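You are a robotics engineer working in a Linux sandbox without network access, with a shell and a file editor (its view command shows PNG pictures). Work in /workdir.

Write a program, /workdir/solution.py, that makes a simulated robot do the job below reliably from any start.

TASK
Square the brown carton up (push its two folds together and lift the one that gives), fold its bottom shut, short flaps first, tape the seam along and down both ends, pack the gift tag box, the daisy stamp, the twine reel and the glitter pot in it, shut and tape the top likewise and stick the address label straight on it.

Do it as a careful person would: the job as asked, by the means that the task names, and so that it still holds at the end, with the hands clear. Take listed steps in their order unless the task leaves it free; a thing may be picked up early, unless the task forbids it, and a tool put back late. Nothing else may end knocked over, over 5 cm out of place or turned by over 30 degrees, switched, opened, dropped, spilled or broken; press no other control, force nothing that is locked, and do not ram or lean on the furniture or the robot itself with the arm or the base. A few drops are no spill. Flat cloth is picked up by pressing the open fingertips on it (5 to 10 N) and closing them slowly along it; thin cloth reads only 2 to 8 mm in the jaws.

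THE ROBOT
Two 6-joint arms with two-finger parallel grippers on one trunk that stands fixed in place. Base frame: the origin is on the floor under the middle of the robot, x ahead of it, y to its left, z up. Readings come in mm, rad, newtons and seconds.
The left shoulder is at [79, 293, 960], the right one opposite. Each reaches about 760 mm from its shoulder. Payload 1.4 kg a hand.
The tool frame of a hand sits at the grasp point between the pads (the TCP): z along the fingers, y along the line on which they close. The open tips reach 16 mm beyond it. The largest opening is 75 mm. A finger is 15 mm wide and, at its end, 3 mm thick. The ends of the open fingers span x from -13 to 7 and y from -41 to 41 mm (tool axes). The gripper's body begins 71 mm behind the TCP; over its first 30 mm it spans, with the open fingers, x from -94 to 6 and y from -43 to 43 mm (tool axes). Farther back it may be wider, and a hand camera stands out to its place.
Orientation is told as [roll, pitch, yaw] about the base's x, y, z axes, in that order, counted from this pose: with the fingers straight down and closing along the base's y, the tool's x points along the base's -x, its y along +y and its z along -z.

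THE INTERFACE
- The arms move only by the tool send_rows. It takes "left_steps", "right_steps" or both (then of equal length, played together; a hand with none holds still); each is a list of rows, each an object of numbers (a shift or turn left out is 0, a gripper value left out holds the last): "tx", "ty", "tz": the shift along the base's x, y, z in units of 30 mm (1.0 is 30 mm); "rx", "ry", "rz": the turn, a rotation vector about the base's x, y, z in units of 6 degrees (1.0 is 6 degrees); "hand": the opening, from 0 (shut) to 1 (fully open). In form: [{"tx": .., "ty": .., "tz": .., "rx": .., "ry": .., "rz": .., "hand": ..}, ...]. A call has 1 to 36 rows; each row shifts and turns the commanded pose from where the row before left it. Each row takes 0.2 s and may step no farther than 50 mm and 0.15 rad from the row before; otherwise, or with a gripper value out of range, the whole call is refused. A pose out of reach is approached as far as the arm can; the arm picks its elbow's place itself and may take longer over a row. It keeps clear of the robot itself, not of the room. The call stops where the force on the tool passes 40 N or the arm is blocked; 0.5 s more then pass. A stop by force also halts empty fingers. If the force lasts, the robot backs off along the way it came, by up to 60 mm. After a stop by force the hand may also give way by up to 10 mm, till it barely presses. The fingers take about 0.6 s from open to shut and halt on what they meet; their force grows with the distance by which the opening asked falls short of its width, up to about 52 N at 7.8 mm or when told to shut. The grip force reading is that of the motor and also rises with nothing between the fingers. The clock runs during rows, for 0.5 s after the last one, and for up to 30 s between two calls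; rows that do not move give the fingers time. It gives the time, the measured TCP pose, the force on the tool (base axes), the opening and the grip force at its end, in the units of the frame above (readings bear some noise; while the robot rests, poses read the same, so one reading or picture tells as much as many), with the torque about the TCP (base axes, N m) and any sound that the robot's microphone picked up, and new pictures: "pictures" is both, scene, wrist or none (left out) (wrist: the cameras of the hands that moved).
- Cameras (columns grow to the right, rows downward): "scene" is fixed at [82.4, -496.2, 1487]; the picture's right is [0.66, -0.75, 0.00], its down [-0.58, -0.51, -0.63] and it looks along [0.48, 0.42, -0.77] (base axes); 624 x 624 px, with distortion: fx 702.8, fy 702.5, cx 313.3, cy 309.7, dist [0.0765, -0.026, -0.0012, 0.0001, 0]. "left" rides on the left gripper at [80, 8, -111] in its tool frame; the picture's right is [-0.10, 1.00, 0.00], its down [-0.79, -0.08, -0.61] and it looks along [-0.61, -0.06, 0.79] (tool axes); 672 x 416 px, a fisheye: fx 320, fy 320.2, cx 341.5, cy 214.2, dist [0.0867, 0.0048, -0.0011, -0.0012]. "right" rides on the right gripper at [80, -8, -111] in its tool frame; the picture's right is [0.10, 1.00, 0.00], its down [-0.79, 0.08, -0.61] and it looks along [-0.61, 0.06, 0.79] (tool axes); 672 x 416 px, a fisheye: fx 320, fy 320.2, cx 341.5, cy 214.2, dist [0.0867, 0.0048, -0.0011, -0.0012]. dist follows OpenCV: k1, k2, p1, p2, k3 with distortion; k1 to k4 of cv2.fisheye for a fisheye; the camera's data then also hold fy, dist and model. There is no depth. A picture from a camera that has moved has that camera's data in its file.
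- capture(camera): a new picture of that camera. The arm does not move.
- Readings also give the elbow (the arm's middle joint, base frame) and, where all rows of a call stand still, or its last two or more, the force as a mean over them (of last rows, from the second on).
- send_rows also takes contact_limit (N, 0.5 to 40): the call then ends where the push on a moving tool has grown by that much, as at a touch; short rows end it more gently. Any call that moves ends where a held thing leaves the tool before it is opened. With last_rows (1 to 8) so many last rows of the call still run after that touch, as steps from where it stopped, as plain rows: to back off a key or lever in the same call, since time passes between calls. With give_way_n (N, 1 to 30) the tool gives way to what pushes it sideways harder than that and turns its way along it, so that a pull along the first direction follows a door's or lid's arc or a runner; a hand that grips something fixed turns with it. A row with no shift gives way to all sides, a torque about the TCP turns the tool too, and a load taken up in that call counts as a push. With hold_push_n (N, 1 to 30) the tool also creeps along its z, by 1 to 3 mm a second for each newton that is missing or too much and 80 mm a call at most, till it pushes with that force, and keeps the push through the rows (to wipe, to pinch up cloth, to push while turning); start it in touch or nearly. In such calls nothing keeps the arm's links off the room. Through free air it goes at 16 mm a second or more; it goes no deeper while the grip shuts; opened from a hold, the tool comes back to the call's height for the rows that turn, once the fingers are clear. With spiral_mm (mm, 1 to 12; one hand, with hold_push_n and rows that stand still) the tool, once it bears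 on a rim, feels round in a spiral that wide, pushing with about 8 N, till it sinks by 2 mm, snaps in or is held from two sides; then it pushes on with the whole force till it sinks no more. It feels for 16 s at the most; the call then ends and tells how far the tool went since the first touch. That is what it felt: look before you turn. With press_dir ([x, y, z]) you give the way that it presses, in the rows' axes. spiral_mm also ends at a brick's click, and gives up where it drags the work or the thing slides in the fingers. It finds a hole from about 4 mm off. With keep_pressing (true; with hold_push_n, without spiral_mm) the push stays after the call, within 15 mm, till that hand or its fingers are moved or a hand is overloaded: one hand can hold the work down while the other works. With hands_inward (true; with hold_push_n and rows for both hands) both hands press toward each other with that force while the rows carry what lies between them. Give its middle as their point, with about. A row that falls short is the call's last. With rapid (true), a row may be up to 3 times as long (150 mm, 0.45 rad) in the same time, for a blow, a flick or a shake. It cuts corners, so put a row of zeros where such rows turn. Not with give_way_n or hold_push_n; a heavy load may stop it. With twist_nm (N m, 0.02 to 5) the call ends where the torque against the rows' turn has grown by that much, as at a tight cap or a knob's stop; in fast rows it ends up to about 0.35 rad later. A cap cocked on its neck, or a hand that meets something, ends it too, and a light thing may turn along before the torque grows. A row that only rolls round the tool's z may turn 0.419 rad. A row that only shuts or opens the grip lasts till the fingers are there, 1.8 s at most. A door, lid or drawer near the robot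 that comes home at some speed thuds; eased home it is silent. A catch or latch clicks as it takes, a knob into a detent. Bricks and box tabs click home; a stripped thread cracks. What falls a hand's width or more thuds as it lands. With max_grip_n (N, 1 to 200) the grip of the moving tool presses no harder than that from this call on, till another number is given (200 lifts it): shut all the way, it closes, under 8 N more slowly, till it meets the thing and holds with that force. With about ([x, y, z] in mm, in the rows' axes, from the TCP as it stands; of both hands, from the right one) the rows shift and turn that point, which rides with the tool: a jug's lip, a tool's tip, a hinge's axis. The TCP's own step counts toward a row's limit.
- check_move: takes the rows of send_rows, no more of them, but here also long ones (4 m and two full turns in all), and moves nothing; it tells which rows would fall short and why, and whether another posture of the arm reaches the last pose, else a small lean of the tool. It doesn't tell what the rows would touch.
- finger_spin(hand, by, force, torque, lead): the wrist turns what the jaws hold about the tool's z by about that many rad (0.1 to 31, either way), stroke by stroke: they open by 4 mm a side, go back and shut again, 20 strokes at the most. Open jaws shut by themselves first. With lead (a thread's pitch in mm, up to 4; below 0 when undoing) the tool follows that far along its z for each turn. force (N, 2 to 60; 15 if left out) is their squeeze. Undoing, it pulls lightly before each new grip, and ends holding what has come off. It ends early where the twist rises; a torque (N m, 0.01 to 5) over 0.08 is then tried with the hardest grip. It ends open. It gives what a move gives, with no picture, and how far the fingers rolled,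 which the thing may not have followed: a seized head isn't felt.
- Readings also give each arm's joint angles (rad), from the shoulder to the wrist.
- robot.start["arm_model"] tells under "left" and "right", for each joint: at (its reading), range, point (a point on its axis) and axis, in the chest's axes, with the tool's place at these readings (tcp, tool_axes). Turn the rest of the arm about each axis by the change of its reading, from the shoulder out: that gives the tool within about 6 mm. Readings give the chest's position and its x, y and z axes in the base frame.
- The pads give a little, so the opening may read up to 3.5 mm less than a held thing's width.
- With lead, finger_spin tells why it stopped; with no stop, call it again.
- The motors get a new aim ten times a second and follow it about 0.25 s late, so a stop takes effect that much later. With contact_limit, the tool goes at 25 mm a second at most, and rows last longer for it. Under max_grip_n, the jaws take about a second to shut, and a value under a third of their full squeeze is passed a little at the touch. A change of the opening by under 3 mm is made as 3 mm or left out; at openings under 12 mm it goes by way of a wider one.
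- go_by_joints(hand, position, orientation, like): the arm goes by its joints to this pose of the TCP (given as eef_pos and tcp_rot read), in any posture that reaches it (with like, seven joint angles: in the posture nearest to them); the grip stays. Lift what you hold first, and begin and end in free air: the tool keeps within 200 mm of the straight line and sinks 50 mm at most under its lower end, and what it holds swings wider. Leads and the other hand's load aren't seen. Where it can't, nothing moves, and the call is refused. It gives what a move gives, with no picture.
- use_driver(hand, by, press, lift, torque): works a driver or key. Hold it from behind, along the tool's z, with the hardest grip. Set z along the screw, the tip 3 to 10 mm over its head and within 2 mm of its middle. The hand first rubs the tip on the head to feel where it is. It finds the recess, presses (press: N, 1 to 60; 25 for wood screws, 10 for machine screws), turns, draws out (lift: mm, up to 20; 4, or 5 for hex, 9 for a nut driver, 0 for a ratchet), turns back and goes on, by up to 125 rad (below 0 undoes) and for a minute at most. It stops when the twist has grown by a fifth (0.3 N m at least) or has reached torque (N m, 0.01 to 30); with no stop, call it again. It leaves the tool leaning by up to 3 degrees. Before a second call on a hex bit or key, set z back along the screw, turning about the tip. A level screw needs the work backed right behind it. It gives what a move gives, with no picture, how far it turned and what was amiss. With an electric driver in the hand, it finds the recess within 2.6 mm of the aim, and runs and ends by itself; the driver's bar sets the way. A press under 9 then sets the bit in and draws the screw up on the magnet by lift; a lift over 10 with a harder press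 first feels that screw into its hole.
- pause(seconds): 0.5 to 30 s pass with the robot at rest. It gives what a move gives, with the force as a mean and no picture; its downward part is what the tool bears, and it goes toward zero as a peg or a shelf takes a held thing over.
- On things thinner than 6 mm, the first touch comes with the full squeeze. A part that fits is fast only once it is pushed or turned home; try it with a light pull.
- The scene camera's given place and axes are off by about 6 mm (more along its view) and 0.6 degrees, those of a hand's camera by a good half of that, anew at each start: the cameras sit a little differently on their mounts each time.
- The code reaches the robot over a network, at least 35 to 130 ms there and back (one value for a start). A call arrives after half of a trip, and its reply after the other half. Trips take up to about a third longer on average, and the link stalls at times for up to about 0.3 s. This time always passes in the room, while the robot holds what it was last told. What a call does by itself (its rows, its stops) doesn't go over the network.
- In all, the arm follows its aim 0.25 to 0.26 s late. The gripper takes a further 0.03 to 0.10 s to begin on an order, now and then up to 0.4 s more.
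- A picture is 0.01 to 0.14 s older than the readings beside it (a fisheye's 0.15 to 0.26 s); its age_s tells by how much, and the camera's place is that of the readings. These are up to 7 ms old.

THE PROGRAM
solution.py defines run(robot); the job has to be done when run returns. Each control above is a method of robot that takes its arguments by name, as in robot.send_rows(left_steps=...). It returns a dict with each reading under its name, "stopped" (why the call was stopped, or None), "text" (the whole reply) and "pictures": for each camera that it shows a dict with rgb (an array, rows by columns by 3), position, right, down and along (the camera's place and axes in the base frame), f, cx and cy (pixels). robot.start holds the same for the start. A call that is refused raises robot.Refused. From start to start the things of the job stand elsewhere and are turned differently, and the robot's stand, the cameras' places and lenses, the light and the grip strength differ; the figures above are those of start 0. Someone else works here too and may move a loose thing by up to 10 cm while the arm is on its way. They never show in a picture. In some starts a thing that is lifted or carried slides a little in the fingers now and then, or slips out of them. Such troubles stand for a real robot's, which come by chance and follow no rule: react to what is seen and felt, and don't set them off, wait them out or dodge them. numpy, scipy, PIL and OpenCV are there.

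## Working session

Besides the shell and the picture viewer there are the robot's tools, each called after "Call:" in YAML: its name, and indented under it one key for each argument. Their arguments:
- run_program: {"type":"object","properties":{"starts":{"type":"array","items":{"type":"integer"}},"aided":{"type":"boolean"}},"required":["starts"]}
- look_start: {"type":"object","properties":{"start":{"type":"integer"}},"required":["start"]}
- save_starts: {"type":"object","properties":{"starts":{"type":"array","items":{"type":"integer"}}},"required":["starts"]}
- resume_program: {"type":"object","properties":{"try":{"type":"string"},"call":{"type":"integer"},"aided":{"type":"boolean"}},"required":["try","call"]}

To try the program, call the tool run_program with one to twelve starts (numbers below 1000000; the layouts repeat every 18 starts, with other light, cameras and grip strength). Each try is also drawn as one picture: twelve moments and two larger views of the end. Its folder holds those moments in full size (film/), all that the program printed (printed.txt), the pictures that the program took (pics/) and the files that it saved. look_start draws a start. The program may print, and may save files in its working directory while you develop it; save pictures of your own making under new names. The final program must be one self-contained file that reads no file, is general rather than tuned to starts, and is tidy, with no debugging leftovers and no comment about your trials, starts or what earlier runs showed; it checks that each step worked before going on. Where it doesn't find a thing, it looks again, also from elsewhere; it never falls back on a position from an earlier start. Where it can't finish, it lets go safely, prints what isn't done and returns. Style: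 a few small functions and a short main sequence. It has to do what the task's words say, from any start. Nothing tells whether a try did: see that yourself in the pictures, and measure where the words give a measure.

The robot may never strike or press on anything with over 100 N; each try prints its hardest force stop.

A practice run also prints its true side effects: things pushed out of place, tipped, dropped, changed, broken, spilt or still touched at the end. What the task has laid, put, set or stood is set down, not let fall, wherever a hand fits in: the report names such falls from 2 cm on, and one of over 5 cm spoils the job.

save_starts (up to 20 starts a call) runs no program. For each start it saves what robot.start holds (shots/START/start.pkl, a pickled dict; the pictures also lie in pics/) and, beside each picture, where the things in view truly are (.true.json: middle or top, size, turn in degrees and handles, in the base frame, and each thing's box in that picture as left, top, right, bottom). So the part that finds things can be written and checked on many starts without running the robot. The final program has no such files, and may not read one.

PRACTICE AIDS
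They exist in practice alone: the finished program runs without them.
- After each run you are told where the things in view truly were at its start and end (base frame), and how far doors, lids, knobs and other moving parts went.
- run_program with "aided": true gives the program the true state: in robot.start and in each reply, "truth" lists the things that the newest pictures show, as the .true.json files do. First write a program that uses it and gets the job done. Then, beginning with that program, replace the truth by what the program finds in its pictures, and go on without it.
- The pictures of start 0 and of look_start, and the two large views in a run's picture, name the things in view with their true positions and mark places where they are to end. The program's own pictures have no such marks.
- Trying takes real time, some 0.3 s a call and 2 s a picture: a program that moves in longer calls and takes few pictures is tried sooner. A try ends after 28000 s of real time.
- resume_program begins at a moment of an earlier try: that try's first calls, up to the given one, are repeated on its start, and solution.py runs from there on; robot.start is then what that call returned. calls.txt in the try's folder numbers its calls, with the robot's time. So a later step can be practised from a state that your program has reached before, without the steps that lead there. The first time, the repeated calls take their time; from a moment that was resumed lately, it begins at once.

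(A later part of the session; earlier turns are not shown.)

```bash
cd /workdir; cat src/f_c_fold.py
```

```text
# ---------------------------------------------------------------- working the carton

def drag_flat(rig, goal):
    """Presses open fingertips on the flat carton and draws it to a place."""
    carton = rig.carton
    yaws, leans = vec(*itertools.product(range(0, 360, 15), range(0, 51, 10))).T
    fronts = slide(underside(carton), goal, (0, 0, 0.25, 0.5, 0.75, 1))
    paths = fronts @ touch(vec([0, -75, 60], *[[0, -75, 7]] * 5), Z, (turn(Z, yaws) @ turn(Y, leans) @ DOWN)[:, None])[0]
    arm, plan = rig.either({arm: best(arm, paths, rig.fixtures(), 1, leans / 10 + weakness(arm, paths[:, 1], 12)) for arm in rig.arms})
    rig.grip({arm: 1})
    approach(rig, {arm: plan})
    rig.move({arm: plan[1]}, speed=10)
    pull = 3 * unit((plan[-1] - plan[1])[:3, 3] + 0.1 * Z)
    rig.work({arm: [(T, share * pull - 10 * Z) for T, share in zip(plan[1:], (0, 1, 1, 1, 1))]}, most=5)
    reached = arm.now() if rig.robot else arm.goal
    rig.go({arm: [(reached, -10 * Z), reached, pose(50 * Z) @ reached]}, speed=15)
    carton.T = lying(goal, carton.shear).T
    rig.rest(arm)


def plan_opening(rig, angles):
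    """The ways of a hand at each fold as the carton opens by these angles, and the places of the wall that stays on the mat."""
    (left, right), front = rig.arms, underside(rig.carton)
    widest = np.maximum.accumulate(angles)
    late, ups = np.interp(widest, (55, 97), (0, 1)), np.interp(widest[3:], (35, 62), (0, 26))
    fronts = front @ pose(-60 * late[:, None] * Y)
    folds = (fronts @ pose((0, -105, BOARD), turn(X, -angles)) @ pose(-153.5 * Y))[:, :3, 3]
    # Where the fold juts out over the table's edge, the fingers push it with their roots: so the wrist gives less.
    deep = 50 * (apply(inv(rig.mat), folds[0])[0] < TABLE_EDGE - 20)
    right.point = TIP - deep * Z
    tips = folds - np.r_[16, 14, np.full(11, 8), 20, 35][:, None] * front[:3, 1] + np.r_[45, np.interp(angles[1:], (2, 60), (-6, -10))][:, None] * Z
    leans, yaws, more, overs = vec(*itertools.product(range(-20, 61, 5), range(-30, 31, 10), (0, 15), (10, 18))).T[..., None]
    paths = tip_at(tips, front[:3, :3] @ turn(Y, -leans - more * late) @ turn(X, -overs) @ facing(-Z, Y) @ turn(Z, yaws)) @ pose(deep * (1 - late)[:, None] * Z)
    costs = (np.abs(leans) + np.abs(yaws) + more)[:, 0] / 5 + 2 * weakness(right, paths[:, 4], 25, front[:3, 1])
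    plans = {right: rig.choose(right, paths, [], 0, costs)}
    stops = vec([0, 118, 55], [0, 113, 4], [0, 106, 3], *[[0, 106 - up / slope, up] for up, slope in zip(ups, np.tan(np.radians(widest[3:])))])
    leans, unders, yaws = vec(*itertools.product(range(5, 51, 5), range(15, 41, 5), range(-45, 46, 15))).T[..., None]
    paths = tip_at((fronts @ pose(stops))[:, :3, 3], front[:3, :3] @ turn(X, -18 * late) @ turn(Y, -leans) @ turn(X, -unders) @ facing(-Z, -X) @ turn(Z, yaws))
    costs = (np.abs(leans - 15) + 2 * np.abs(unders - 30) + np.abs(yaws))[:, 0] / 5 + 2 * weakness(left, paths[:, 4], 22, front[:3, 1])
    plans[left] = rig.choose(left, paths, lying(fronts, angles - 90).blocks(), 0, costs)
    return plans, fronts


def open_up(rig):
    """Pushes the two folds of the flat carton together and raises the one that gives."""
    flat = rig.carton.shear < -80
    angles = np.maximum(vec(2, 2, 2, 3, 5, 12, 24, 35, 48, 62, 78, 97, 70, 45, 25), 0 if flat else rig.carton.shear + 90)
    (left, right), (plans, fronts) = rig.arms, plan_opening(rig, angles)
    inward = fronts[0, :3, 1]
    most = min(arm.strength(arm.joints(plans[arm][4])[0], inward) + 4 * (arm is left) for arm in rig.arms)
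    note("strength", *[arm.strength(arm.joints(plans[arm][4])[0], inward).round() for arm in rig.arms])
    rig.adopt(right, 0, (most - 18.5) / 2, None)
    pushes = np.minimum(vec(0, 0, 4, 14, 25, 25, 21, 12, 6, 3, 2, 2, 0, 0, 0), most if flat else 8)[:, None]
    presses = np.r_[0, 0, 0, 4, 7, 7, 7, 7, np.zeros(7)][:, None]
    forces = {right: pushes * (fronts[0, :3, :3] @ turn(X, -angles / 3) @ Y), left: -(0.9 * pushes + 1) * inward - presses * Z}

    def advance(steps, speed):
        rig.go({arm: list(zip(plans[arm][steps], forces[arm][steps])) for arm in rig.arms}, speed)
        brief(rig, "open", left.force, right.force, "%.1f" % np.linalg.norm(apply(left.now(), TIP) - apply(right.now(), right.point)))
        return np.linalg.norm(apply(left.now(), TIP) - apply(right.now(), right.point))

    rig.grip({left: 0, right: 0})
    approach(rig, plans, None)
    rig.move({arm: plans[arm][1] for arm in rig.arms}, speed=15, within=1.5)
    advance([2, 2, 2, 3], 4)
    for _ in range(6):
        opened = advance([4] * 15, 4) - advance([5] * 8 + [6], 4) > 4 or not flat
        if opened:
            break
    for steps, speed in (([7, 8], 4), ([9, 10, 11], 6), ([12, 13, 14], 15)) if opened else (([4, 3, 2, 1], 6),):
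        advance(steps, speed)
    rig.move({arm: pose(40 * Z - 25 * arm.sign * inward) @ arm.goal for arm in rig.arms})
    right.unload()
    rig.expect(opened, "the carton's folds did not give")
    rig.carton = lying(fronts[-1], OPENED)


def stand_up(rig, goal):
    """Takes the lying carton by its upper flap, draws its far lower edge to the goal while raising it, and rolls it upright over that edge."""
    carton = rig.carton
    edge = pose((inv(carton.T) @ carton.flap("long", -1, end=-1) @ pose(FLAP * Z * (carton.folds["long", -1, -1] < 45)))[:3, 3])
    tilts, lifts = vec(0, 0, 0, 12, 25, 38, 50, 61, 72, 72, 81, 90, 90, 90), vec(0, 0, 0, 0, 0, 3, 7, 10, 12, 6, 3, 0, 0, 0)
    start = carton.T @ edge @ pose(R=turn(Y, 90))
    end = goal @ pose(R=turn(Z, 180 * (goal[:3, 1] @ start[:3, 1] < 0))) @ edge
    stages = carton.moved(pose(lifts[:, None] * Z) @ slide(start, end, np.minimum(tilts / 72, 1)) @ pose(R=turn(Y, tilts - 90)) @ inv(edge))
    paths, costs = [], []
    for first, last, along, yaw, roll in itertools.product((-15, -25, -35, -45), (-4, 4, 12), (-60, -40, -20, 0), range(-50, 51, 10), (0, 180)):
        flaps = stages.flap("long", 1, np.interp(tilts, (0, 72, 90), (first, -6, last)))
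        flaps[:3] = pose(vec([-45, 0, 8], [-10, 0, -0.5 * abs(first)], [0, 0, 0]) @ start[:3, :3].T) @ flaps[:3]
        flaps[-1] = flaps[-1] @ pose((0, 0, 55))
        heights = 35 + max(-first - 25, 0) * (tilts > 0)
        paths.append(flaps @ pose(along * X + heights[:, None] * Z, turn(Y, yaw) @ turn(X, 180) @ turn(Z, roll)))
        costs.append(abs(first) / 5 + (last + abs(along) / 2 + abs(yaw) / 2) / 12)
    blocks, openings = rig.fixtures(*stages.blocks(but=[("long", 1, 1)])), np.r_[0.8, 0.8, np.zeros(10), 0.6, 0.6]
    arm, plan = rig.either({arm: best(arm, np.array(paths), blocks, openings, np.array(costs)) for arm in rig.arms})
    rig.rest(rig.other(arm))
    pinch(rig, {arm: plan}, 0.8, 3)
    rig.former, carton.T = carton.moved(), goal
    rig.go({arm: plan[3:9]}, speed=12)
    brief(rig, "raised", arm.lag()[0])
    rig.go({arm: [(T, -press * Z) for T, press in zip(plan[9:-1], (0, 1, 3, 4))]}, speed=10)
    brief(rig, "stood", arm.lag()[0])
    release(rig, {arm: plan[-1]}, 0.6)


def pinches(rig, arm, stages, kind, side):
    """A plan to take an upright flap from above, to keep hold of it through the carton's stages, and to let go."""
    paths, costs = [], []
    middle = 0 if kind == "short" else side * arm.sign * 55
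    bends = (0, -7, -14) if np.any(np.greater(stages.shear, 20)) else (0,)
    for bend, height, along, yaw, roll in itertools.product(bends, (52, 62), (-30, -15, 0, 15, 30), range(-60, 61, 10), (0, 180)):
        grips = stages.flap(kind, side, bend * np.clip(stages.shear / 40, 0, 1)) @ pose((middle + along, 0, height), turn(Y, yaw) @ turn(X, 180) @ turn(Z, roll))
        grips[[0, -1]] = lifted(grips[[0, -1]])
        paths.append(grips)
        costs.append((abs(along) + abs(yaw) / 2 - 2 * bend + height) / 12)
    openings = np.r_[0.5, 0.5, np.zeros(len(grips) - 4), 0.5, 0.5]
    return best(arm, np.array(paths), rig.fixtures(*stages.blocks(but=[(kind, side, 1)])), openings, np.array(costs))


def pinch(rig, plans, opening=0.5, steps=2):
    """Takes hold of flaps as the first poses of each hand's plan tell."""
    rig.grip({arm: opening for arm in plans})
    approach(rig, plans)
    rig.go({arm: plan[1:steps] for arm, plan in plans.items()}, speed=10)
    rig.grip({arm: 0 for arm in plans}, rows=5)
    note("pinched", [arm.width for arm in plans])
    rig.expect(all(1 < arm.width < 8 for arm in plans), "the fingers missed the flap")
    for arm in plans:
        arm.taken_at = arm.goal


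def release(rig, goals, opening=0.5):
    """Ends all pushing, opens the hands and takes them to these poses."""
    rig.go({arm: [arm.goal] for arm in goals})
    for arm in goals:
        arm.unload()
    rig.grip({arm: opening for arm in goals})
    rig.move(goals, speed=15, within=6)


def square(rig, spot, over=57):
    """Takes both short flaps, bends the carton past square so that it stays square, and sets it on the spot."""
    carton = rig.carton
    shears = np.r_[[carton.shear] * 2, np.linspace(carton.shear, over, 7), over / 2, 0, 0, 0]
    places = slide(carton.T @ pose(R=turn(Z, carton.shear / 2)), spot, np.r_[0, 0, 0, 0.4, 0.8, np.ones(8)]) @ pose(R=turn(Z, -shears / 2))
    places[:, 2, 3] += np.r_[0, 0, np.full(9, 10), -3, -3]
    plans = {arm: rig.adopt(arm, *pinches(rig, arm, carton.moved(places, shears), "short", -arm.sign)) for arm in rig.arms}
    pinch(rig, plans)
    rig.go({arm: plan[2:9] for arm, plan in plans.items()}, speed=12)
    rig.go({arm: plan[9:-1] for arm, plan in plans.items()}, speed=12)
    carton.T, carton.shear = spot, 0.0
    release(rig, {arm: plan[-1] for arm, plan in plans.items()})


def hold(rig, arms, flaps, spot):
    """The one of these hands that does it best pinches one of these flaps. Returns it, and its way to draw the carton to the spot."""
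    stages = rig.carton.moved(slide(rig.carton.T, spot, (0, 0, 0.25, 0.5, 0.75, 1, 1)))
    arm, plan = rig.either({arm: max([pinches(rig, arm, stages, *flap) for flap in flaps], key=lambda plan: plan[0]) for arm in arms})
    rig.rest(rig.other(arm))
    pinch(rig, {arm: plan})
    return arm, plan


def shift(rig, spot):
    """Draws the carton to a spot by one of its upright flaps, in two goes if it has to turn far."""
    for goal in slide(rig.carton.T, spot, [1] if within(rig.carton.T, spot, 999, 60) else [0.3, 1]):
        if not within(rig.carton.T, goal, 12, 4):
            arm, plan = hold(rig, rig.arms, [flap for flap in PANELS if rig.carton.folds[(*flap, 1)] < 20], goal)
            rig.go({arm: plan[2:-1]}, speed=12)
            rig.work({arm: [(plan[-2], np.zeros(3))]}, most=2)
            rig.carton.T = goal
            release(rig, {arm: plan[-1]})
            locate(rig)


def sweep(rig, arm, kind, side, angles, things, radius=58):
    """The best way for shut fingers to come to a flap, to sweep it through these angles and to draw back."""
    frames, options = rig.carton.flap(kind, side, angles), []
    stages = rig.carton.moved()
    stages.folds[kind, side, 1] = angles + 2
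    for along in (0, -20, 20) if kind == "short" else (0,):
        points = (frames @ pose(vec([along, 20, radius + 15], *[[along, 2, radius]] * (len(angles) - 2), [along, 22, radius])))[:, :3, 3]
        poses, slopes = touch(points, frames[:, :3, 1], DOWNWARD[:, None])
        rises = -DOWNWARD[..., 2] @ frames[:, :3, 2].T
        poses[..., :3, 3] += (np.maximum(-slopes, 0) * (FLAP - radius) / np.maximum(rises, 0.3))[..., None] * frames[:, :3, 1]
        costs = abs(along) / 100 + 12 * np.maximum(np.interp(angles, (40, 80), (0.25, 0.1)) - slopes, 0)
        options.append(smoothest(arm, poses, rig.fixtures(*stages.blocks(), *things), 0, costs))
        if options[-1][1] > 2:
            break
    return rig.adopt(arm, *max(options, key=lambda option: option[0]))


def bend(rig, kind, side):
    """Pinches a flap, bends it part of the way down and lets its crease set."""
    carton, first = rig.carton, rig.carton.folds[kind, side, 1]
    angles, folded = vec(first, first, 20, 40, 56, 32, 32), carton.moved()
    folded.folds[kind, side, 1] = angles
    places = list(itertools.product(range(-60, 61, 30) if kind == "long" else range(-40, 41, 20), range(-50, 51, 10)))
    places += [(end * 92, end * yaw) for end in (1, -1) for yaw in range(0, 91, 10) if kind == "long"]
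    grips = np.array([pose((along, 0, 61), turn(Y, yaw) @ turn(X, 180) @ turn(Z, roll)) for along, yaw in places for roll in (0, 180)])
    paths = carton.flap(kind, side, angles) @ grips[:, None] @ pose(-np.r_[45, np.zeros(5), 45][:, None] * Z)
    blocks = rig.fixtures(*folded.blocks(but=[(kind, side, 1)]))
    costs = np.abs(grips[:, 0, 3]) / 10 * (kind == "short")
    arm, plan = rig.either({arm: best(arm, paths, blocks, np.r_[0.45, 0.45, 0, 0, 0, 0.35, 0.35], costs) for arm in rig.arms})
    rig.rest(rig.other(arm))
    pinch(rig, {arm: plan}, 0.45)
    arm.point = apply(inv(plan[1]) @ carton.flap(kind, side), (0, 0, 0))
    rig.go({arm: [(T, -6 * Z) for T in plan[1:5]]}, speed=12)
    rig.wait(6)
    snap(rig, "bent")
    rig.go({arm: [(plan[5], -4 * Z)]}, speed=12)
    carton.folds[kind, side, 1] = 32
    release(rig, {arm: plan[-1]}, 0.35)


def fold_short(rig, side):
    """Sweeps a short flap down into the carton and lets its crease set, while the other hand holds the carton."""
    carton, arm, other = rig.carton, rig.arms[side < 0], rig.arms[side > 0]
    _, holding = hold(rig, [other], [("short", -side)] if carton.folds["short", -side, 1] < 20 else [("long", 1), ("long", -1)], carton.T)
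    first = carton.folds["short", side, 1]
    angles = np.r_[first, np.linspace(first, 150, 10 - int(first // 15)), 112, 90]
    plan = sweep(rig, arm, "short", side, angles, arm_blocks(other))
    rig.grip({arm: 0})
    rig.travel(arm, plan[0], within=2)
    pushes = -carton.flap("short", side, angles)[:, :3, 1] * np.interp(angles - first, (0, 15 + first, 90), (0, 3.5, 4.5))[:, None]
    backing = 2 * carton.wall("short", side)[:3, 1] * (first < 20) - pushes * (1, 1, 0) - 13 * Z
    rig.work({arm: list(zip(plan, pushes))[1:-2], other: [(other.goal, push) for push in backing[1:-2]]}, within=7, helper=other)
    rig.wait(5)
    snap(rig, "folded")
    rig.go({arm: plan[-2:], other: [other.goal] * 2}, speed=12)
    carton.folds["short", side, 1] = 88
    rig.rest(arm)
    release(rig, {other: holding[-1]})


def press_long(rig):
    """Presses both long flaps down together, a hand on each, so that the carton stays where it is, and lets their creases set."""
    carton, paths = rig.carton, {}
    rig.grip({arm: 0 for arm in rig.arms})
    for arm in rig.arms:
        first = carton.folds["long", -arm.sign, 1]
        angles = np.r_[first - 4, np.linspace(first - 2, 90, 5), 70, 52]
        plan = sweep(rig, arm, "long", -arm.sign, angles, [block(carton.T, (0, -400, TOP + 15), (400 * arm.sign, 400, 600))])
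        approach(rig, {arm: plan})
        paths[arm] = list(zip(plan, -carton.flap("long", -arm.sign, angles)[:, :3, 1] * (0.6, 0.6, 1) * vec(0, 0, 3, 6, 8, 10, 0, 0)[:, None]))
    rig.work({arm: path[1:-2] for arm, path in paths.items()}, most=3)
    rig.wait(6)
    snap(rig, "pressed")
    rig.go({arm: path[-2:] for arm, path in paths.items()}, speed=12)
    carton.folds["long", 1, 1] = carton.folds["long", -1, 1] = 52
    rig.rest(*rig.arms)


def press_top(rig, arm, places, press, things):
    """Presses shut fingertips on the taped top, at one of the places (x, y, cost) where they are clear of these things."""
    axes = ORIENTATIONS[touch(Z, Z, ORIENTATIONS)[1] > 0.3]
    points = places[:, None, None] * (1, 1, 0) + (TOP + vec(35, 0))[:, None] * Z
    paths = touch(apply(rig.carton.T, points), Z, axes[:, None])[0].reshape(-1, 2, 4, 4)
    plan = rig.choose(arm, paths, things + rig.carton.blocks(), 0, np.repeat(places[:, 2], len(axes)) + weakness(arm, paths[:, -1], press))
    rig.grip({arm: 0})
    rig.travel(arm, plan[0], within=2)
    rig.go({arm: [plan[1], (plan[1], -press * Z)]}, speed=10)


def lift_off(rig, arm):
    rig.go({arm: [arm.goal, pose(45 * Z) @ arm.goal]}, speed=15)
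    rig.rest(arm)


def tip_over(rig, spot):
    """Takes the carton between two fingertips and tips it on to its right side. The right hand lets it down and slips out."""
    (left, right), carton = rig.arms, rig.carton
    tilts = vec(0, 0, 0, 0, 10, 20, 30, 40, 50, 60, 70, 76, 82, 87, 90, 90)
    levels = slide(carton.T, spot, np.minimum(tilts / 60, 1))
    frames = levels @ pose(R=turn(Y, -tilts))
    frames[:, 2, 3] = TABLE + (HALF[2] + FLAP) * np.cos(np.radians(tilts)) + HALF[0] * np.sin(np.radians(tilts))
    stages, normals = carton.moved(frames), frames[:, :3, 0]
    outs, squeezes = HALF[0] + np.r_[30, 6, np.zeros(13), 30], np.r_[0, 0, 0, np.full(7, 6), 5, 4, 4, 4, 4, 0]
    points = frames[:, :3, 3] + 18 * frames[:, :3, 2]
    tips = points - (outs + 3)[:, None] * normals
    tips[-5:] = (frames[-5:] @ pose((-HALF[0], 0, TOP)))[:, :3, 3] + vec(32, 30, 12, -15, -40)[:, None] * spot[:3, 0]
    tips[-5:, 2] = TABLE + vec(24, 7, 6, 6, 15)
    paths, costs = [], []
    for first, least, yaw, side in itertools.product((10, 20, 30), (8, 13, 18), range(-50, 51, 10), (1, -1)):
        dips = np.interp(tilts, (20, 60, 70, 76, 82), (first, least, least, 22, 32))
        paths.append(tip_at(tips, levels[:, :3, :3] @ turn(Z, yaw) @ turn(Y, dips) @ facing(X, side * Y)))
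        costs.append(abs(yaw) / 15 + first / 20 + least / 2)
    plans = {right: rig.choose(right, np.array(paths), carton.moved(np.concatenate([frames[:9], pose(999 * Z) @ frames[9:]])).blocks(), 0, np.array(costs))}
    poses, slopes = touch(points + outs[:, None] * normals, normals, DOWNWARD[:, None])
    plans[left] = rig.adopt(left, *smoothest(left, poses, rig.fixtures(*stages.blocks()), 0, 10 * np.maximum(0.2 - slopes, 0), 3))
    rig.grip({left: 0, right: 0})
    approach(rig, plans)
    rig.move({arm: plan[1] for arm, plan in plans.items()}, speed=12, within=2)
    forces = {left: -squeezes[:, None] * normals, right: (squeezes * np.interp(tilts, (70, 82), (1, 0)))[:, None] * normals}
    rig.former, carton.T = carton.moved(), frames[-1] @ pose(R=turn(X, 180))
    carton.folds = {(kind, side, -end): angle for (kind, side, end), angle in carton.folds.items()}
    for k in range(2, len(tilts)):
        rig.go({arm: [(plan[k], forces[arm][k])] for arm, plan in plans.items()}, speed=10)
        brief(rig, tilts[k], *[arm.lag()[0] for arm in rig.arms])
    rig.rest(right, left)
```

```bash
cd /workdir; cat src/g_gun.py src/h_pack.py src/i_label.py
```

```text
# ---------------------------------------------------------------- the tape gun

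ROLLER, ROLL = vec(142, -48, 0), vec(37, 12, 0)
GUN = vec(*[[x, -16, 0, 19] for x in range(-140, -20, 25)], *[[37 + 28 * np.cos(a), 12 + 28 * np.sin(a), 0, 32] for a in np.arange(7) * 0.9],
          [100, 0, 0, 27], [120, -30, 14, 14], [120, -30, -14, 14], [142, -48, 14, 13], [142, -48, -14, 13])


def gun_grip(at, lean, slant=0):
    """The hand's pose on the handle, in the gun's frame: leaning toward the roll, with the camera behind."""
    return pose((at, -16, -6 + lean / 5.5), turn(Z, slant) @ facing(turn(Y, -lean) @ -Z, -X))


WORK_GRIP = gun_grip(-42, 0) @ pose(R=turn(Z, 180))


def gun_on_seam(y, z, degrees):
    """The gun's pose in the carton's frame, with its roller at y, z and its nose pointing at an angle from the seam."""
    nose = turn(X, degrees) @ Y
    R = np.column_stack([nose, np.cross(nose, X), -X])
    return pose(vec(0, y, z) - R @ ROLLER, R)


def hold_gun(arm, grip):
    """Tells the arm that it holds the gun by this grip."""
    arm.load, arm.grip, arm.taken_at = "gun", grip, arm.goal
    arm.held = np.column_stack([apply(inv(grip), GUN[:, :3]), GUN[:, 3]])
    arm.weight, arm.weight_at, arm.point = 4.0, apply(inv(grip), (25, 0, 0)), apply(inv(grip), ROLLER)


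def gun_room(rig, guns):
    """How far the gun in these poses stays from other things, and its weight from the table's edge."""
    bodies = (guns[..., None, :, :] @ pose(GUN[:, :3]))[..., :3, 3]
    gaps = distances(bodies, rig.fixtures(*rig.carton.blocks(), but=("table", "gun"))) - GUN[:, 3]
    return np.minimum(gaps.min(-1), apply(inv(rig.mat), bodies)[..., 5:, 0].min(-1) - TABLE_EDGE - 5)


def down_to_work_grip(rig, places):
    grips = places @ WORK_GRIP
    return np.stack([above(rig.right, grips, 60), grips], -3)


def gun_berths(rig):
    """Places for the lying gun from which the hand can take it for work, and what each costs."""
    grid = itertools.product(range(-245, 101, 15), range(-420, -59, 20), range(-135, 136, 15))
    places = rig.mat @ flat_pose(*vec(*grid).T, 29) @ pose(-WORK_GRIP[:3, 3] * (1, 1, 0))
    places = places[rig.right.margin(places @ WORK_GRIP) > 0.05]
    places = places[gun_room(rig, places) > 12]
    marks = rate(rig.right, down_to_work_grip(rig, places), rig.fixtures(*rig.carton.blocks(), but=["gun"]), 0.8)
    inward = (inv(rig.mat) @ places[:, None] @ pose(GUN[:, :3]))[..., 1, 3].max(1) + MAT[1] + 30
    costs = np.array([gap(rig.places["gun"], place) @ (0.04, 0.04) for place in places]) + np.maximum(inward, 0) / 10 - np.minimum(marks, 4)
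    order = np.argsort(costs + 999 * (marks < 1.5))[:min(80, (marks >= 1.5).sum())]
    rig.expect(len(order), "there is no place from which the tape gun can be taken")
    return places[order], costs[order] - costs[order[0]]


def take_gun(rig, way_to):
    """Takes the gun by its handle, on a way that depends on its place. Returns that way.
    A handle that is met aslant is held lightly at first, so that the gun can swing into line."""
    arm = rig.right
    way = reach_for(rig, arm, "gun", way_to, 0.8)
    grip = inv(rig.places["gun"]) @ way[1]
    slant = np.degrees(np.arcsin(grip[0, 1]))
    rig.move({arm: way[1]}, speed=15, within=1.5)
    rig.grip({arm: 0}, rows=7, max_grip_n=6 if slant > 5 else 200)
    note("gun width", arm.width, slant)
    rig.expect(19 < arm.width < 26 + slant, "the fingers missed the tape gun's handle")
    rig.homes.setdefault("gun", rig.places.pop("gun"))
    hold_gun(arm, pose(grip[:3, 3], turn(Z, slant) @ grip[:3, :3]))
    return way


def swing_gun(rig, places, costs):
    """Takes the lying gun with the camera behind it, and slides it to the best of these places, or else to one on the way there."""
    arm, shares = rig.right, vec(0, 0, 0, 0.33, 0.67, 1, 1, 1)
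    options = vec(*itertools.product((-70, -95, -120), (0, 15, 30, 45), [0]), *itertools.product([-140], (45, 55), (0, -15, -30)))
    grips = np.array([gun_grip(at, lean, slant * (shares == 0)) for at, lean, slant in options])
    places = np.concatenate([places, rig.mat @ flat_pose(-190, vec(-250, -310, -250, -310), vec(-30, -30, -10, -10), 29)])
    costs = np.r_[costs, np.full(4, 40)]

    def way_to(start):
        guns = np.array([slide(start, place, shares) for place in places])
        paths = pose(vec(60, 0, 8, 8, 8, 8, 0, 50)[:, None] * Z) @ guns[:, None] @ grips
        tight = 5 * np.maximum(8 - gun_room(rig, guns[:, 3:6]).min(1), 0)
        return rig.choose(arm, paths.reshape(-1, 8, 4, 4), rig.carton.blocks(), 0.8, ((costs + tight)[:, None] - options @ (0.1, 0, 0.2)).ravel(), ["gun"])

    way = take_gun(rig, way_to)
    rig.go({arm: way[2:4]}, speed=10)
    rig.go({arm: way[4:-1]}, speed=10, max_grip_n=200)
    rig.move({arm: way[-2]}, speed=6, within=8)
    set_free(rig, arm, 0.8)
    rig.rest(arm)
    seek(rig, "gun")


def plan_work_grip(rig, place):
    return best(rig.right, down_to_work_grip(rig, place[None]), rig.fixtures(*rig.carton.blocks(), but=["gun"]), 0.8)


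def lift_gun(rig):
    take_gun(rig, lambda place: rig.adopt(rig.right, *plan_work_grip(rig, place)))
    rig.move({rig.right: above(rig.right, rig.right.goal, 30)}, speed=10)


def back_wall(rig):
    """Sets the left hand's open fingertips against the left end."""
    arm, carton = rig.left, rig.carton
    leans, yaws, sides = vec(*itertools.product(range(35, 96, 5), (0, -8, 8), (1, -1))).T
    axes = carton.T[:3, :3] @ turn(X, -leans) @ turn(Y, yaws) @ turn(Z, 90 - 90 * sides) @ facing(-Z, Y)
    paths = touch(apply(carton.T, [(0, HALF[1] + out, TOP - 22) for out in (25, 1)]), carton.T[:3, 1], axes[:, None])[0]
    plan = rig.choose(arm, paths, carton.blocks() + arm_blocks(rig.right), 1, np.abs(leans - 80) / 4 + np.abs(yaws) / 2)
    rig.grip({arm: 1})
    approach(rig, {arm: plan}, 3)
    rig.move({arm: plan[1]}, speed=10, within=2)


def hold_seam(rig):
    """Closes both long flaps with the left hand's fingers, drawing them together toward the seam."""
    arm, carton = rig.left, rig.carton
    lean, y = vec(*itertools.product(range(10, 61, 5), (50, 75))).T
    axes = carton.T[:3, :3] @ turn(X, -lean) @ facing(-Z, Y)
    paths = touch(apply(carton.T, y[:, None, None] * Y + (TOP + vec(72, 35, 15, 0))[:, None] * Z), Z, axes[:, None])[0]
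    shut = carton.moved()
    shut.folds.update({(kind, side, 1): 90 for kind, side in PANELS})
    plan = rig.choose(arm, paths, shut.blocks() + arm_blocks(rig.right), 1, weakness(arm, paths[:, -1], 14) + y / 25)
    rig.travel(arm, plan[0], within=2)
    for T, press, opening in zip([*plan[1:], plan[-1]], (2, 5, 7, 11), (1, 0.7, 0.4, 0.3)):
        arm.opening = opening
        rig.work({arm: [(T, -press * Z)]}, most=3)
    carton.folds = shut.folds


def steady(rig, stops, press):
    """Presses the left hand's fingertips on the taped top, clear of the gun's further way."""
    guns = rig.carton.T @ np.array([gun_on_seam(*stop[:3]) for stop in stops[::2]])
    things = [part for T in guns for part in blocks_of("gun", T) + arm_blocks(rig.right, T @ WORK_GRIP, 0.3)]
    press_top(rig, rig.left, vec(*[(x, y, x / 9) for x in (0, 20, 40, 60) for y in (-60, -30, 0, 30, 60)]), press, things)


def roll(rig, stops, backing=0.0, press=0.0, speed=6):
    """Takes the roller through stops (y, z, the nose's angle, push along y, push along z). The left hand may back the carton and press on it."""
    (left, right), carton = rig.arms, rig.carton
    pushes = vec(*[(0, *stop[3:]) for stop in stops]) @ carton.T[:3, :3].T
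    paths = {right: list(zip(rig.choose(right, carton.T @ np.array([[gun_on_seam(*stop[:3]) for stop in stops]]) @ WORK_GRIP, [], 0.3), pushes))}
    if backing:
        paths[left] = [(left.goal, -backing * push * (1, 1, 0) - press * Z) for push in pushes]
    rig.work(paths, speed, within=4, most=3, helper=left)
    gunlog(rig)


def tape(rig):
    """Runs the gun up the right end, along the seam and down the left end, and cuts the tape there."""
    (left, right), carton = rig.arms, rig.carton
    end, top, low = HALF[1] + 12, TOP + 11, TOP - 48
    rig.travel(right, carton.T @ gun_on_seam(-end - 45, low, 268) @ WORK_GRIP, speed=25)
    back_wall(rig)
    rig.move({right: carton.T @ gun_on_seam(-end - 10, low, 268) @ WORK_GRIP}, speed=10, within=2)
    roll(rig, [(-end, low, 268, 0, 0), (-end, low, 268, 7, 0), (-end, TOP - 16, 264, 7, 0), (-end, TOP - 14, 264, 0, 0)], 1)
    snap(rig, "wall")
    rig.move({left: pose(25 * carton.T[:3, 1]) @ left.goal}, speed=15)
    glance(rig)
    hold_seam(rig)
    roll(rig, [(-end - 2, TOP + 5, 260, 0, 0), (-end + 8, top + 3, 258, 0, 0), (-98, top, 256, 0, -3), (-95, top, 256, 0, -11)])
    snap(rig, "corner")
    lift_off(rig, left)
    roll(rig, [(y, top, 243 - y / 8, 0.5, -11) for y in (-55, -10, 35, 80)], speed=10)
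    snap(rig, "along")
    glance(rig)
    stops = [(80, top, 233, 0, -11), (96, top, 230, 0.5, -9), (104, top, 229, 0.5, -2), (end + 3, top - 3, 228, 0.5, 0), (end + 4, TOP - 14, 226, 0, -0.5),
             (end, TOP - 16, 225, -6, 0), (end, low, 224, -6, -0.5), (end, low, 240, -5, 0), (end, low, 255, -3, 0), (end + 30, low + 10, 255, 0, 0)]
    steady(rig, stops, 25)
    roll(rig, stops[1:5])
    roll(rig, stops[5:7], 0.5, 25)
    snap(rig, "down")
    rig.sounds = ""
    roll(rig, stops[7:9], 0.5, 25)
    note("sounds", rig.sounds)
    roll(rig, stops[9:], 0.5, 25)
    snap(rig, "cut")
    lift_off(rig, left)


# ---------------------------------------------------------------- the goods

# Name: width, height, whether it is round, and its place on the carton's floor.
GOODS = {"gift tag box": (45, 28, False, (41, 26)), "daisy stamp": (36, 25, False, (-17, 34)),
         "twine reel": (44, 34, True, (-16, -35)), "glitter pot": (40, 34, True, (40, -37))}
PAD, FLOOR = vec(-3, 0, 7), -45.5


def item_grip(name, lean):
    """The hand's pose on a thing, in the thing's frame, leaning so that the camera rises."""
    R = turn(Y, lean) @ DOWN
    return pose((GOODS[name][1] - 8) * Z - R @ PAD, R)


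def wide_open(name):
    return (GOODS[name][0] + 24) / 75


def plan_stowing(rig, arm, name):
    """How to lean the hand on a thing, and its way down into the carton, which is hardly longer than the hand."""
    carton, (width, _, _, (x, y)) = rig.carton, GOODS[name]
    options = vec(*itertools.product(range(5, 31, 5), (90, -90), (-10, -5, 0, 5, 10), range(-12, 21, 4), (3, 7)))
    lean, side, yaw, tilt, drop = options.T[..., None]
    shares, heights = vec(0, 0.4, 1, 1, 1), vec(160, 110, 70, 35, 0) + drop + width / 2 * np.abs(np.sin(np.radians(tilt)))
    places = pose(vec(0, y, FLOOR) + x * shares[:, None] * X + heights[..., None] * Z, turn(Y, -tilt * shares - 8 * (1 - shares)) @ turn(Z, side + yaw))
    paths = carton.T @ places @ item_grip(name, lean)
    inside = [part for other, T in rig.packed.items() for part in blocks_of(other, carton.T @ T)]
    marks = rate(arm, paths, rig.fixtures(*carton.blocks(), *inside), (width + 4) / 75, touching=False)
    k = np.argmax(np.where(marks > 0, marks - drop[:, 0] / 12, marks - 9))
    note("stow", name, options[k])
    return lean[k, 0], rig.adopt(arm, 0, marks[k] + 1, paths[k])


def grips_on(name, place, lean):
    """All ways down to a grip on a thing that stands in this place."""
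    grips = place @ pose(R=turn(Z, np.arange(0, 360, 15 if GOODS[name][2] else 180))) @ item_grip(name, np.reshape(lean, (-1, 1)))
    return pose(vec(50, 0)[:, None] * Z) @ grips.reshape(-1, 1, 4, 4)


def plan_pick(rig, arm, name, place, lean):
    return best(arm, grips_on(name, place, lean), rig.fixtures(*rig.carton.blocks(), but=[name]), wide_open(name))


def pick(rig, arm, name, lean):
    way = reach_for(rig, arm, name, lambda place: rig.adopt(arm, *plan_pick(rig, arm, name, place, lean)), wide_open(name))
    rig.move({arm: way[1]}, speed=12, within=1.5)
    rig.grip({arm: 0}, rows=7, max_grip_n=20)
    note("width", name, arm.width)
    rig.expect(abs(arm.width + 1 - GOODS[name][0]) < 4, f"the fingers missed the {name}")
    arm.load, arm.grip, arm.taken_at, arm.held = name, inv(rig.places.pop(name)) @ way[1], way[1], vec([*PAD[:2], 14, 30])
    rig.move({arm: way[0]}, speed=12)


def carry(rig, arm, way):
    """Takes the thing in a hand to the start of a way, and down it."""
    rig.travel(arm, way[0], speed=30, within=2)
    for T in way[1:]:
        rig.move({arm: T}, speed=10, within=2)
    rig.expect(abs(arm.width + 1 - GOODS[arm.load][0]) < 4, f"the {arm.load} has slipped")


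def pass_on(rig, arm, name, lean):
    """The other hand sets a thing down on the mat where this one can take it with this lean."""
    giver, leans = rig.other(arm), vec(-30, -15, 0, 15)
    room = rig.fixtures(*rig.carton.blocks(), but=[name])
    spots = np.array([rig.mat @ flat_pose(x, y, yaw, 0) for x in range(-165, 61, 25) for y in range(-10, 191, 25) for yaw in range(0, 360, 30)])
    spots = spots[distances(spots[:, :3, 3] + 15 * Z, rig.fixtures(*rig.carton.blocks(), but=[name, "table"])) > 55]
    takes = rate(arm, np.array([grips_on(name, spot, lean)[0] for spot in spots]), room, wide_open(name))
    takes = takes.reshape(-1, 2, 6).max(1).repeat(2, 0).ravel()
    lays = pose(vec(50, 2)[:, None] * Z) @ (spots @ item_grip(name, leans[:, None]))[:, :, None]
    firsts = vec(*[plan_pick(rig, giver, name, rig.places[name], each)[1] for each in leans])
    marks = np.minimum(np.minimum(rate(giver, lays.reshape(-1, 2, 4, 4), room, wide_open(name)).reshape(len(leans), -1), takes), firsts[:, None])
    i, j = np.unravel_index(marks.argmax(), marks.shape)
    way = rig.adopt(giver, 0, marks[i, j], lays[i, j])
    rig.rest(arm)
    pick(rig, giver, name, leans[i])
    carry(rig, giver, way)
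    set_free(rig, giver, wide_open(name))


def pack(rig, arm, name):
    lean, way = plan_stowing(rig, arm, name)
    if plan_pick(rig, arm, name, rig.places[name], lean)[1] < 0.5:
        pass_on(rig, arm, name, lean)
    rig.rest(rig.other(arm))
    pick(rig, arm, name, lean)
    carry(rig, arm, way)
    snap(rig, "down")
    arm.unload()
    rig.grip({arm: (GOODS[name][0] + 7) / 75}, max_grip_n=200)
    rig.packed[name] = pose((*GOODS[name][3], FLOOR), turn(Z, 90))
    rig.go({arm: way[-2::-1]}, speed=12)


# ---------------------------------------------------------------- the label

LABEL, PINCHED = vec(57, 38), 13
LABEL_PLACE = pose((31, 0, TOP), turn(Z, -90))


def label_ways(frames, tips, dips):
    """Paths of the fingertips through points of a label's frames, jaws above and below it, and what each costs."""
    options = vec(*itertools.product(dips, (0, -15, 15), (1, -1)))
    axes = np.array([turn(Y, dip) @ turn(Z, yaw) @ facing(X, side * Y) for dip, yaw, side in options])
    return frames @ tip_at(tips, axes[:, None]), options[:, 0] / 6 + np.abs(options[:, 1]) / 8


def plan_label(rig):
    """The left hand's way to peel the label off its feeder, and its way to lay it on the far half of the top, far end first."""
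    arm, end = rig.left, (PINCHED - LABEL[0]) * X
    things = rig.fixtures(*rig.carton.blocks(), but=["label"])
    arc = LABEL[0] * X + turn(Y, vec(50, 50, 35, 20, 10, 3, 3)) @ (end - (LABEL[0] - 2) * X) + vec([0, 0, 20], *[[0, 0, 0]] * 5, [-45, 0, 12])
    takes = label_ways(rig.places["feeder"], end + vec([-35, 0, 0], [0, 0, 0], [-5, 0, 35], [-15, 0, 90]), range(10, 56, 5))
    lays = label_ways(rig.carton.T @ LABEL_PLACE, arc, range(25, 66, 5))
    pairs = [[best(arm, paths[k::6], things, opening, costs[k::6]) for (paths, costs), opening in ((takes, 0.35), (lays, 0.1))] for k in range(6)]
    return [rig.adopt(arm, *plan) for plan in max(pairs, key=lambda pair: pair[0][0] + pair[1][0])]


def lay_label(rig):
    left = rig.left
    rig.grip({left: 0.35})
    for _ in range(3):
        place = rig.places["label"] = rig.places["feeder"]
        take, lay = plan_label(rig)
        rig.travel(left, take[0], within=1.5)
        if not find(rig, "feeder") or within(place, rig.places["feeder"], 5, 4):
            break
    snap(rig, "label", left)
    rig.move({left: take[1]}, speed=8, within=1.5)
    rig.grip({left: 0}, rows=6)
    note("label width", left.width)
    del rig.places["label"]
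    rig.go({left: take[2:]}, speed=6)
    left.held = vec([0, 0, 50, 40], [0, 0, 90, 45])
    rig.travel(left, lay[0], speed=25, within=2)
    left.unload()
    snap(rig, "over")
    rig.go({left: lay[1:-1]}, speed=6)
    press_top(rig, rig.right, vec([LABEL_PLACE[0, 3], -10, 0]), 8, arm_blocks(left))
    rig.grip({left: 0.12})
    rig.move({left: lay[-1]}, speed=5)
    for arm in rig.arms:
        lift_off(rig, arm)


def smooth_down(rig, place):
    """Presses the fingertips on the label all over, place by place."""
    spots = vec(*[(x * (1 if y else -1), y, 0) for y in (-26, 0, 26) for x in np.linspace(48, -48, 7)])
    axes = ORIENTATIONS[touch(Z, Z, ORIENTATIONS)[1] > 0.3]
    paths = touch(apply(place, spots), Z, axes[:, None])[0]
    arm, plan = rig.either({arm: best(arm, paths, rig.around(arm), 0, 8 * axes[:, 2, 2]) for arm in rig.arms})
    rig.grip({arm: 0})
    rig.travel(arm, pose(12 * Z) @ plan[0], within=2)
    rig.go({arm: [goal for T in plan for goal in (pose(9 * Z) @ T, pose(9 * Z) @ T, T, *[(T, -9 * Z)] * 3, T, pose(9 * Z) @ T)]}, speed=20)
    lift_off(rig, arm)
```

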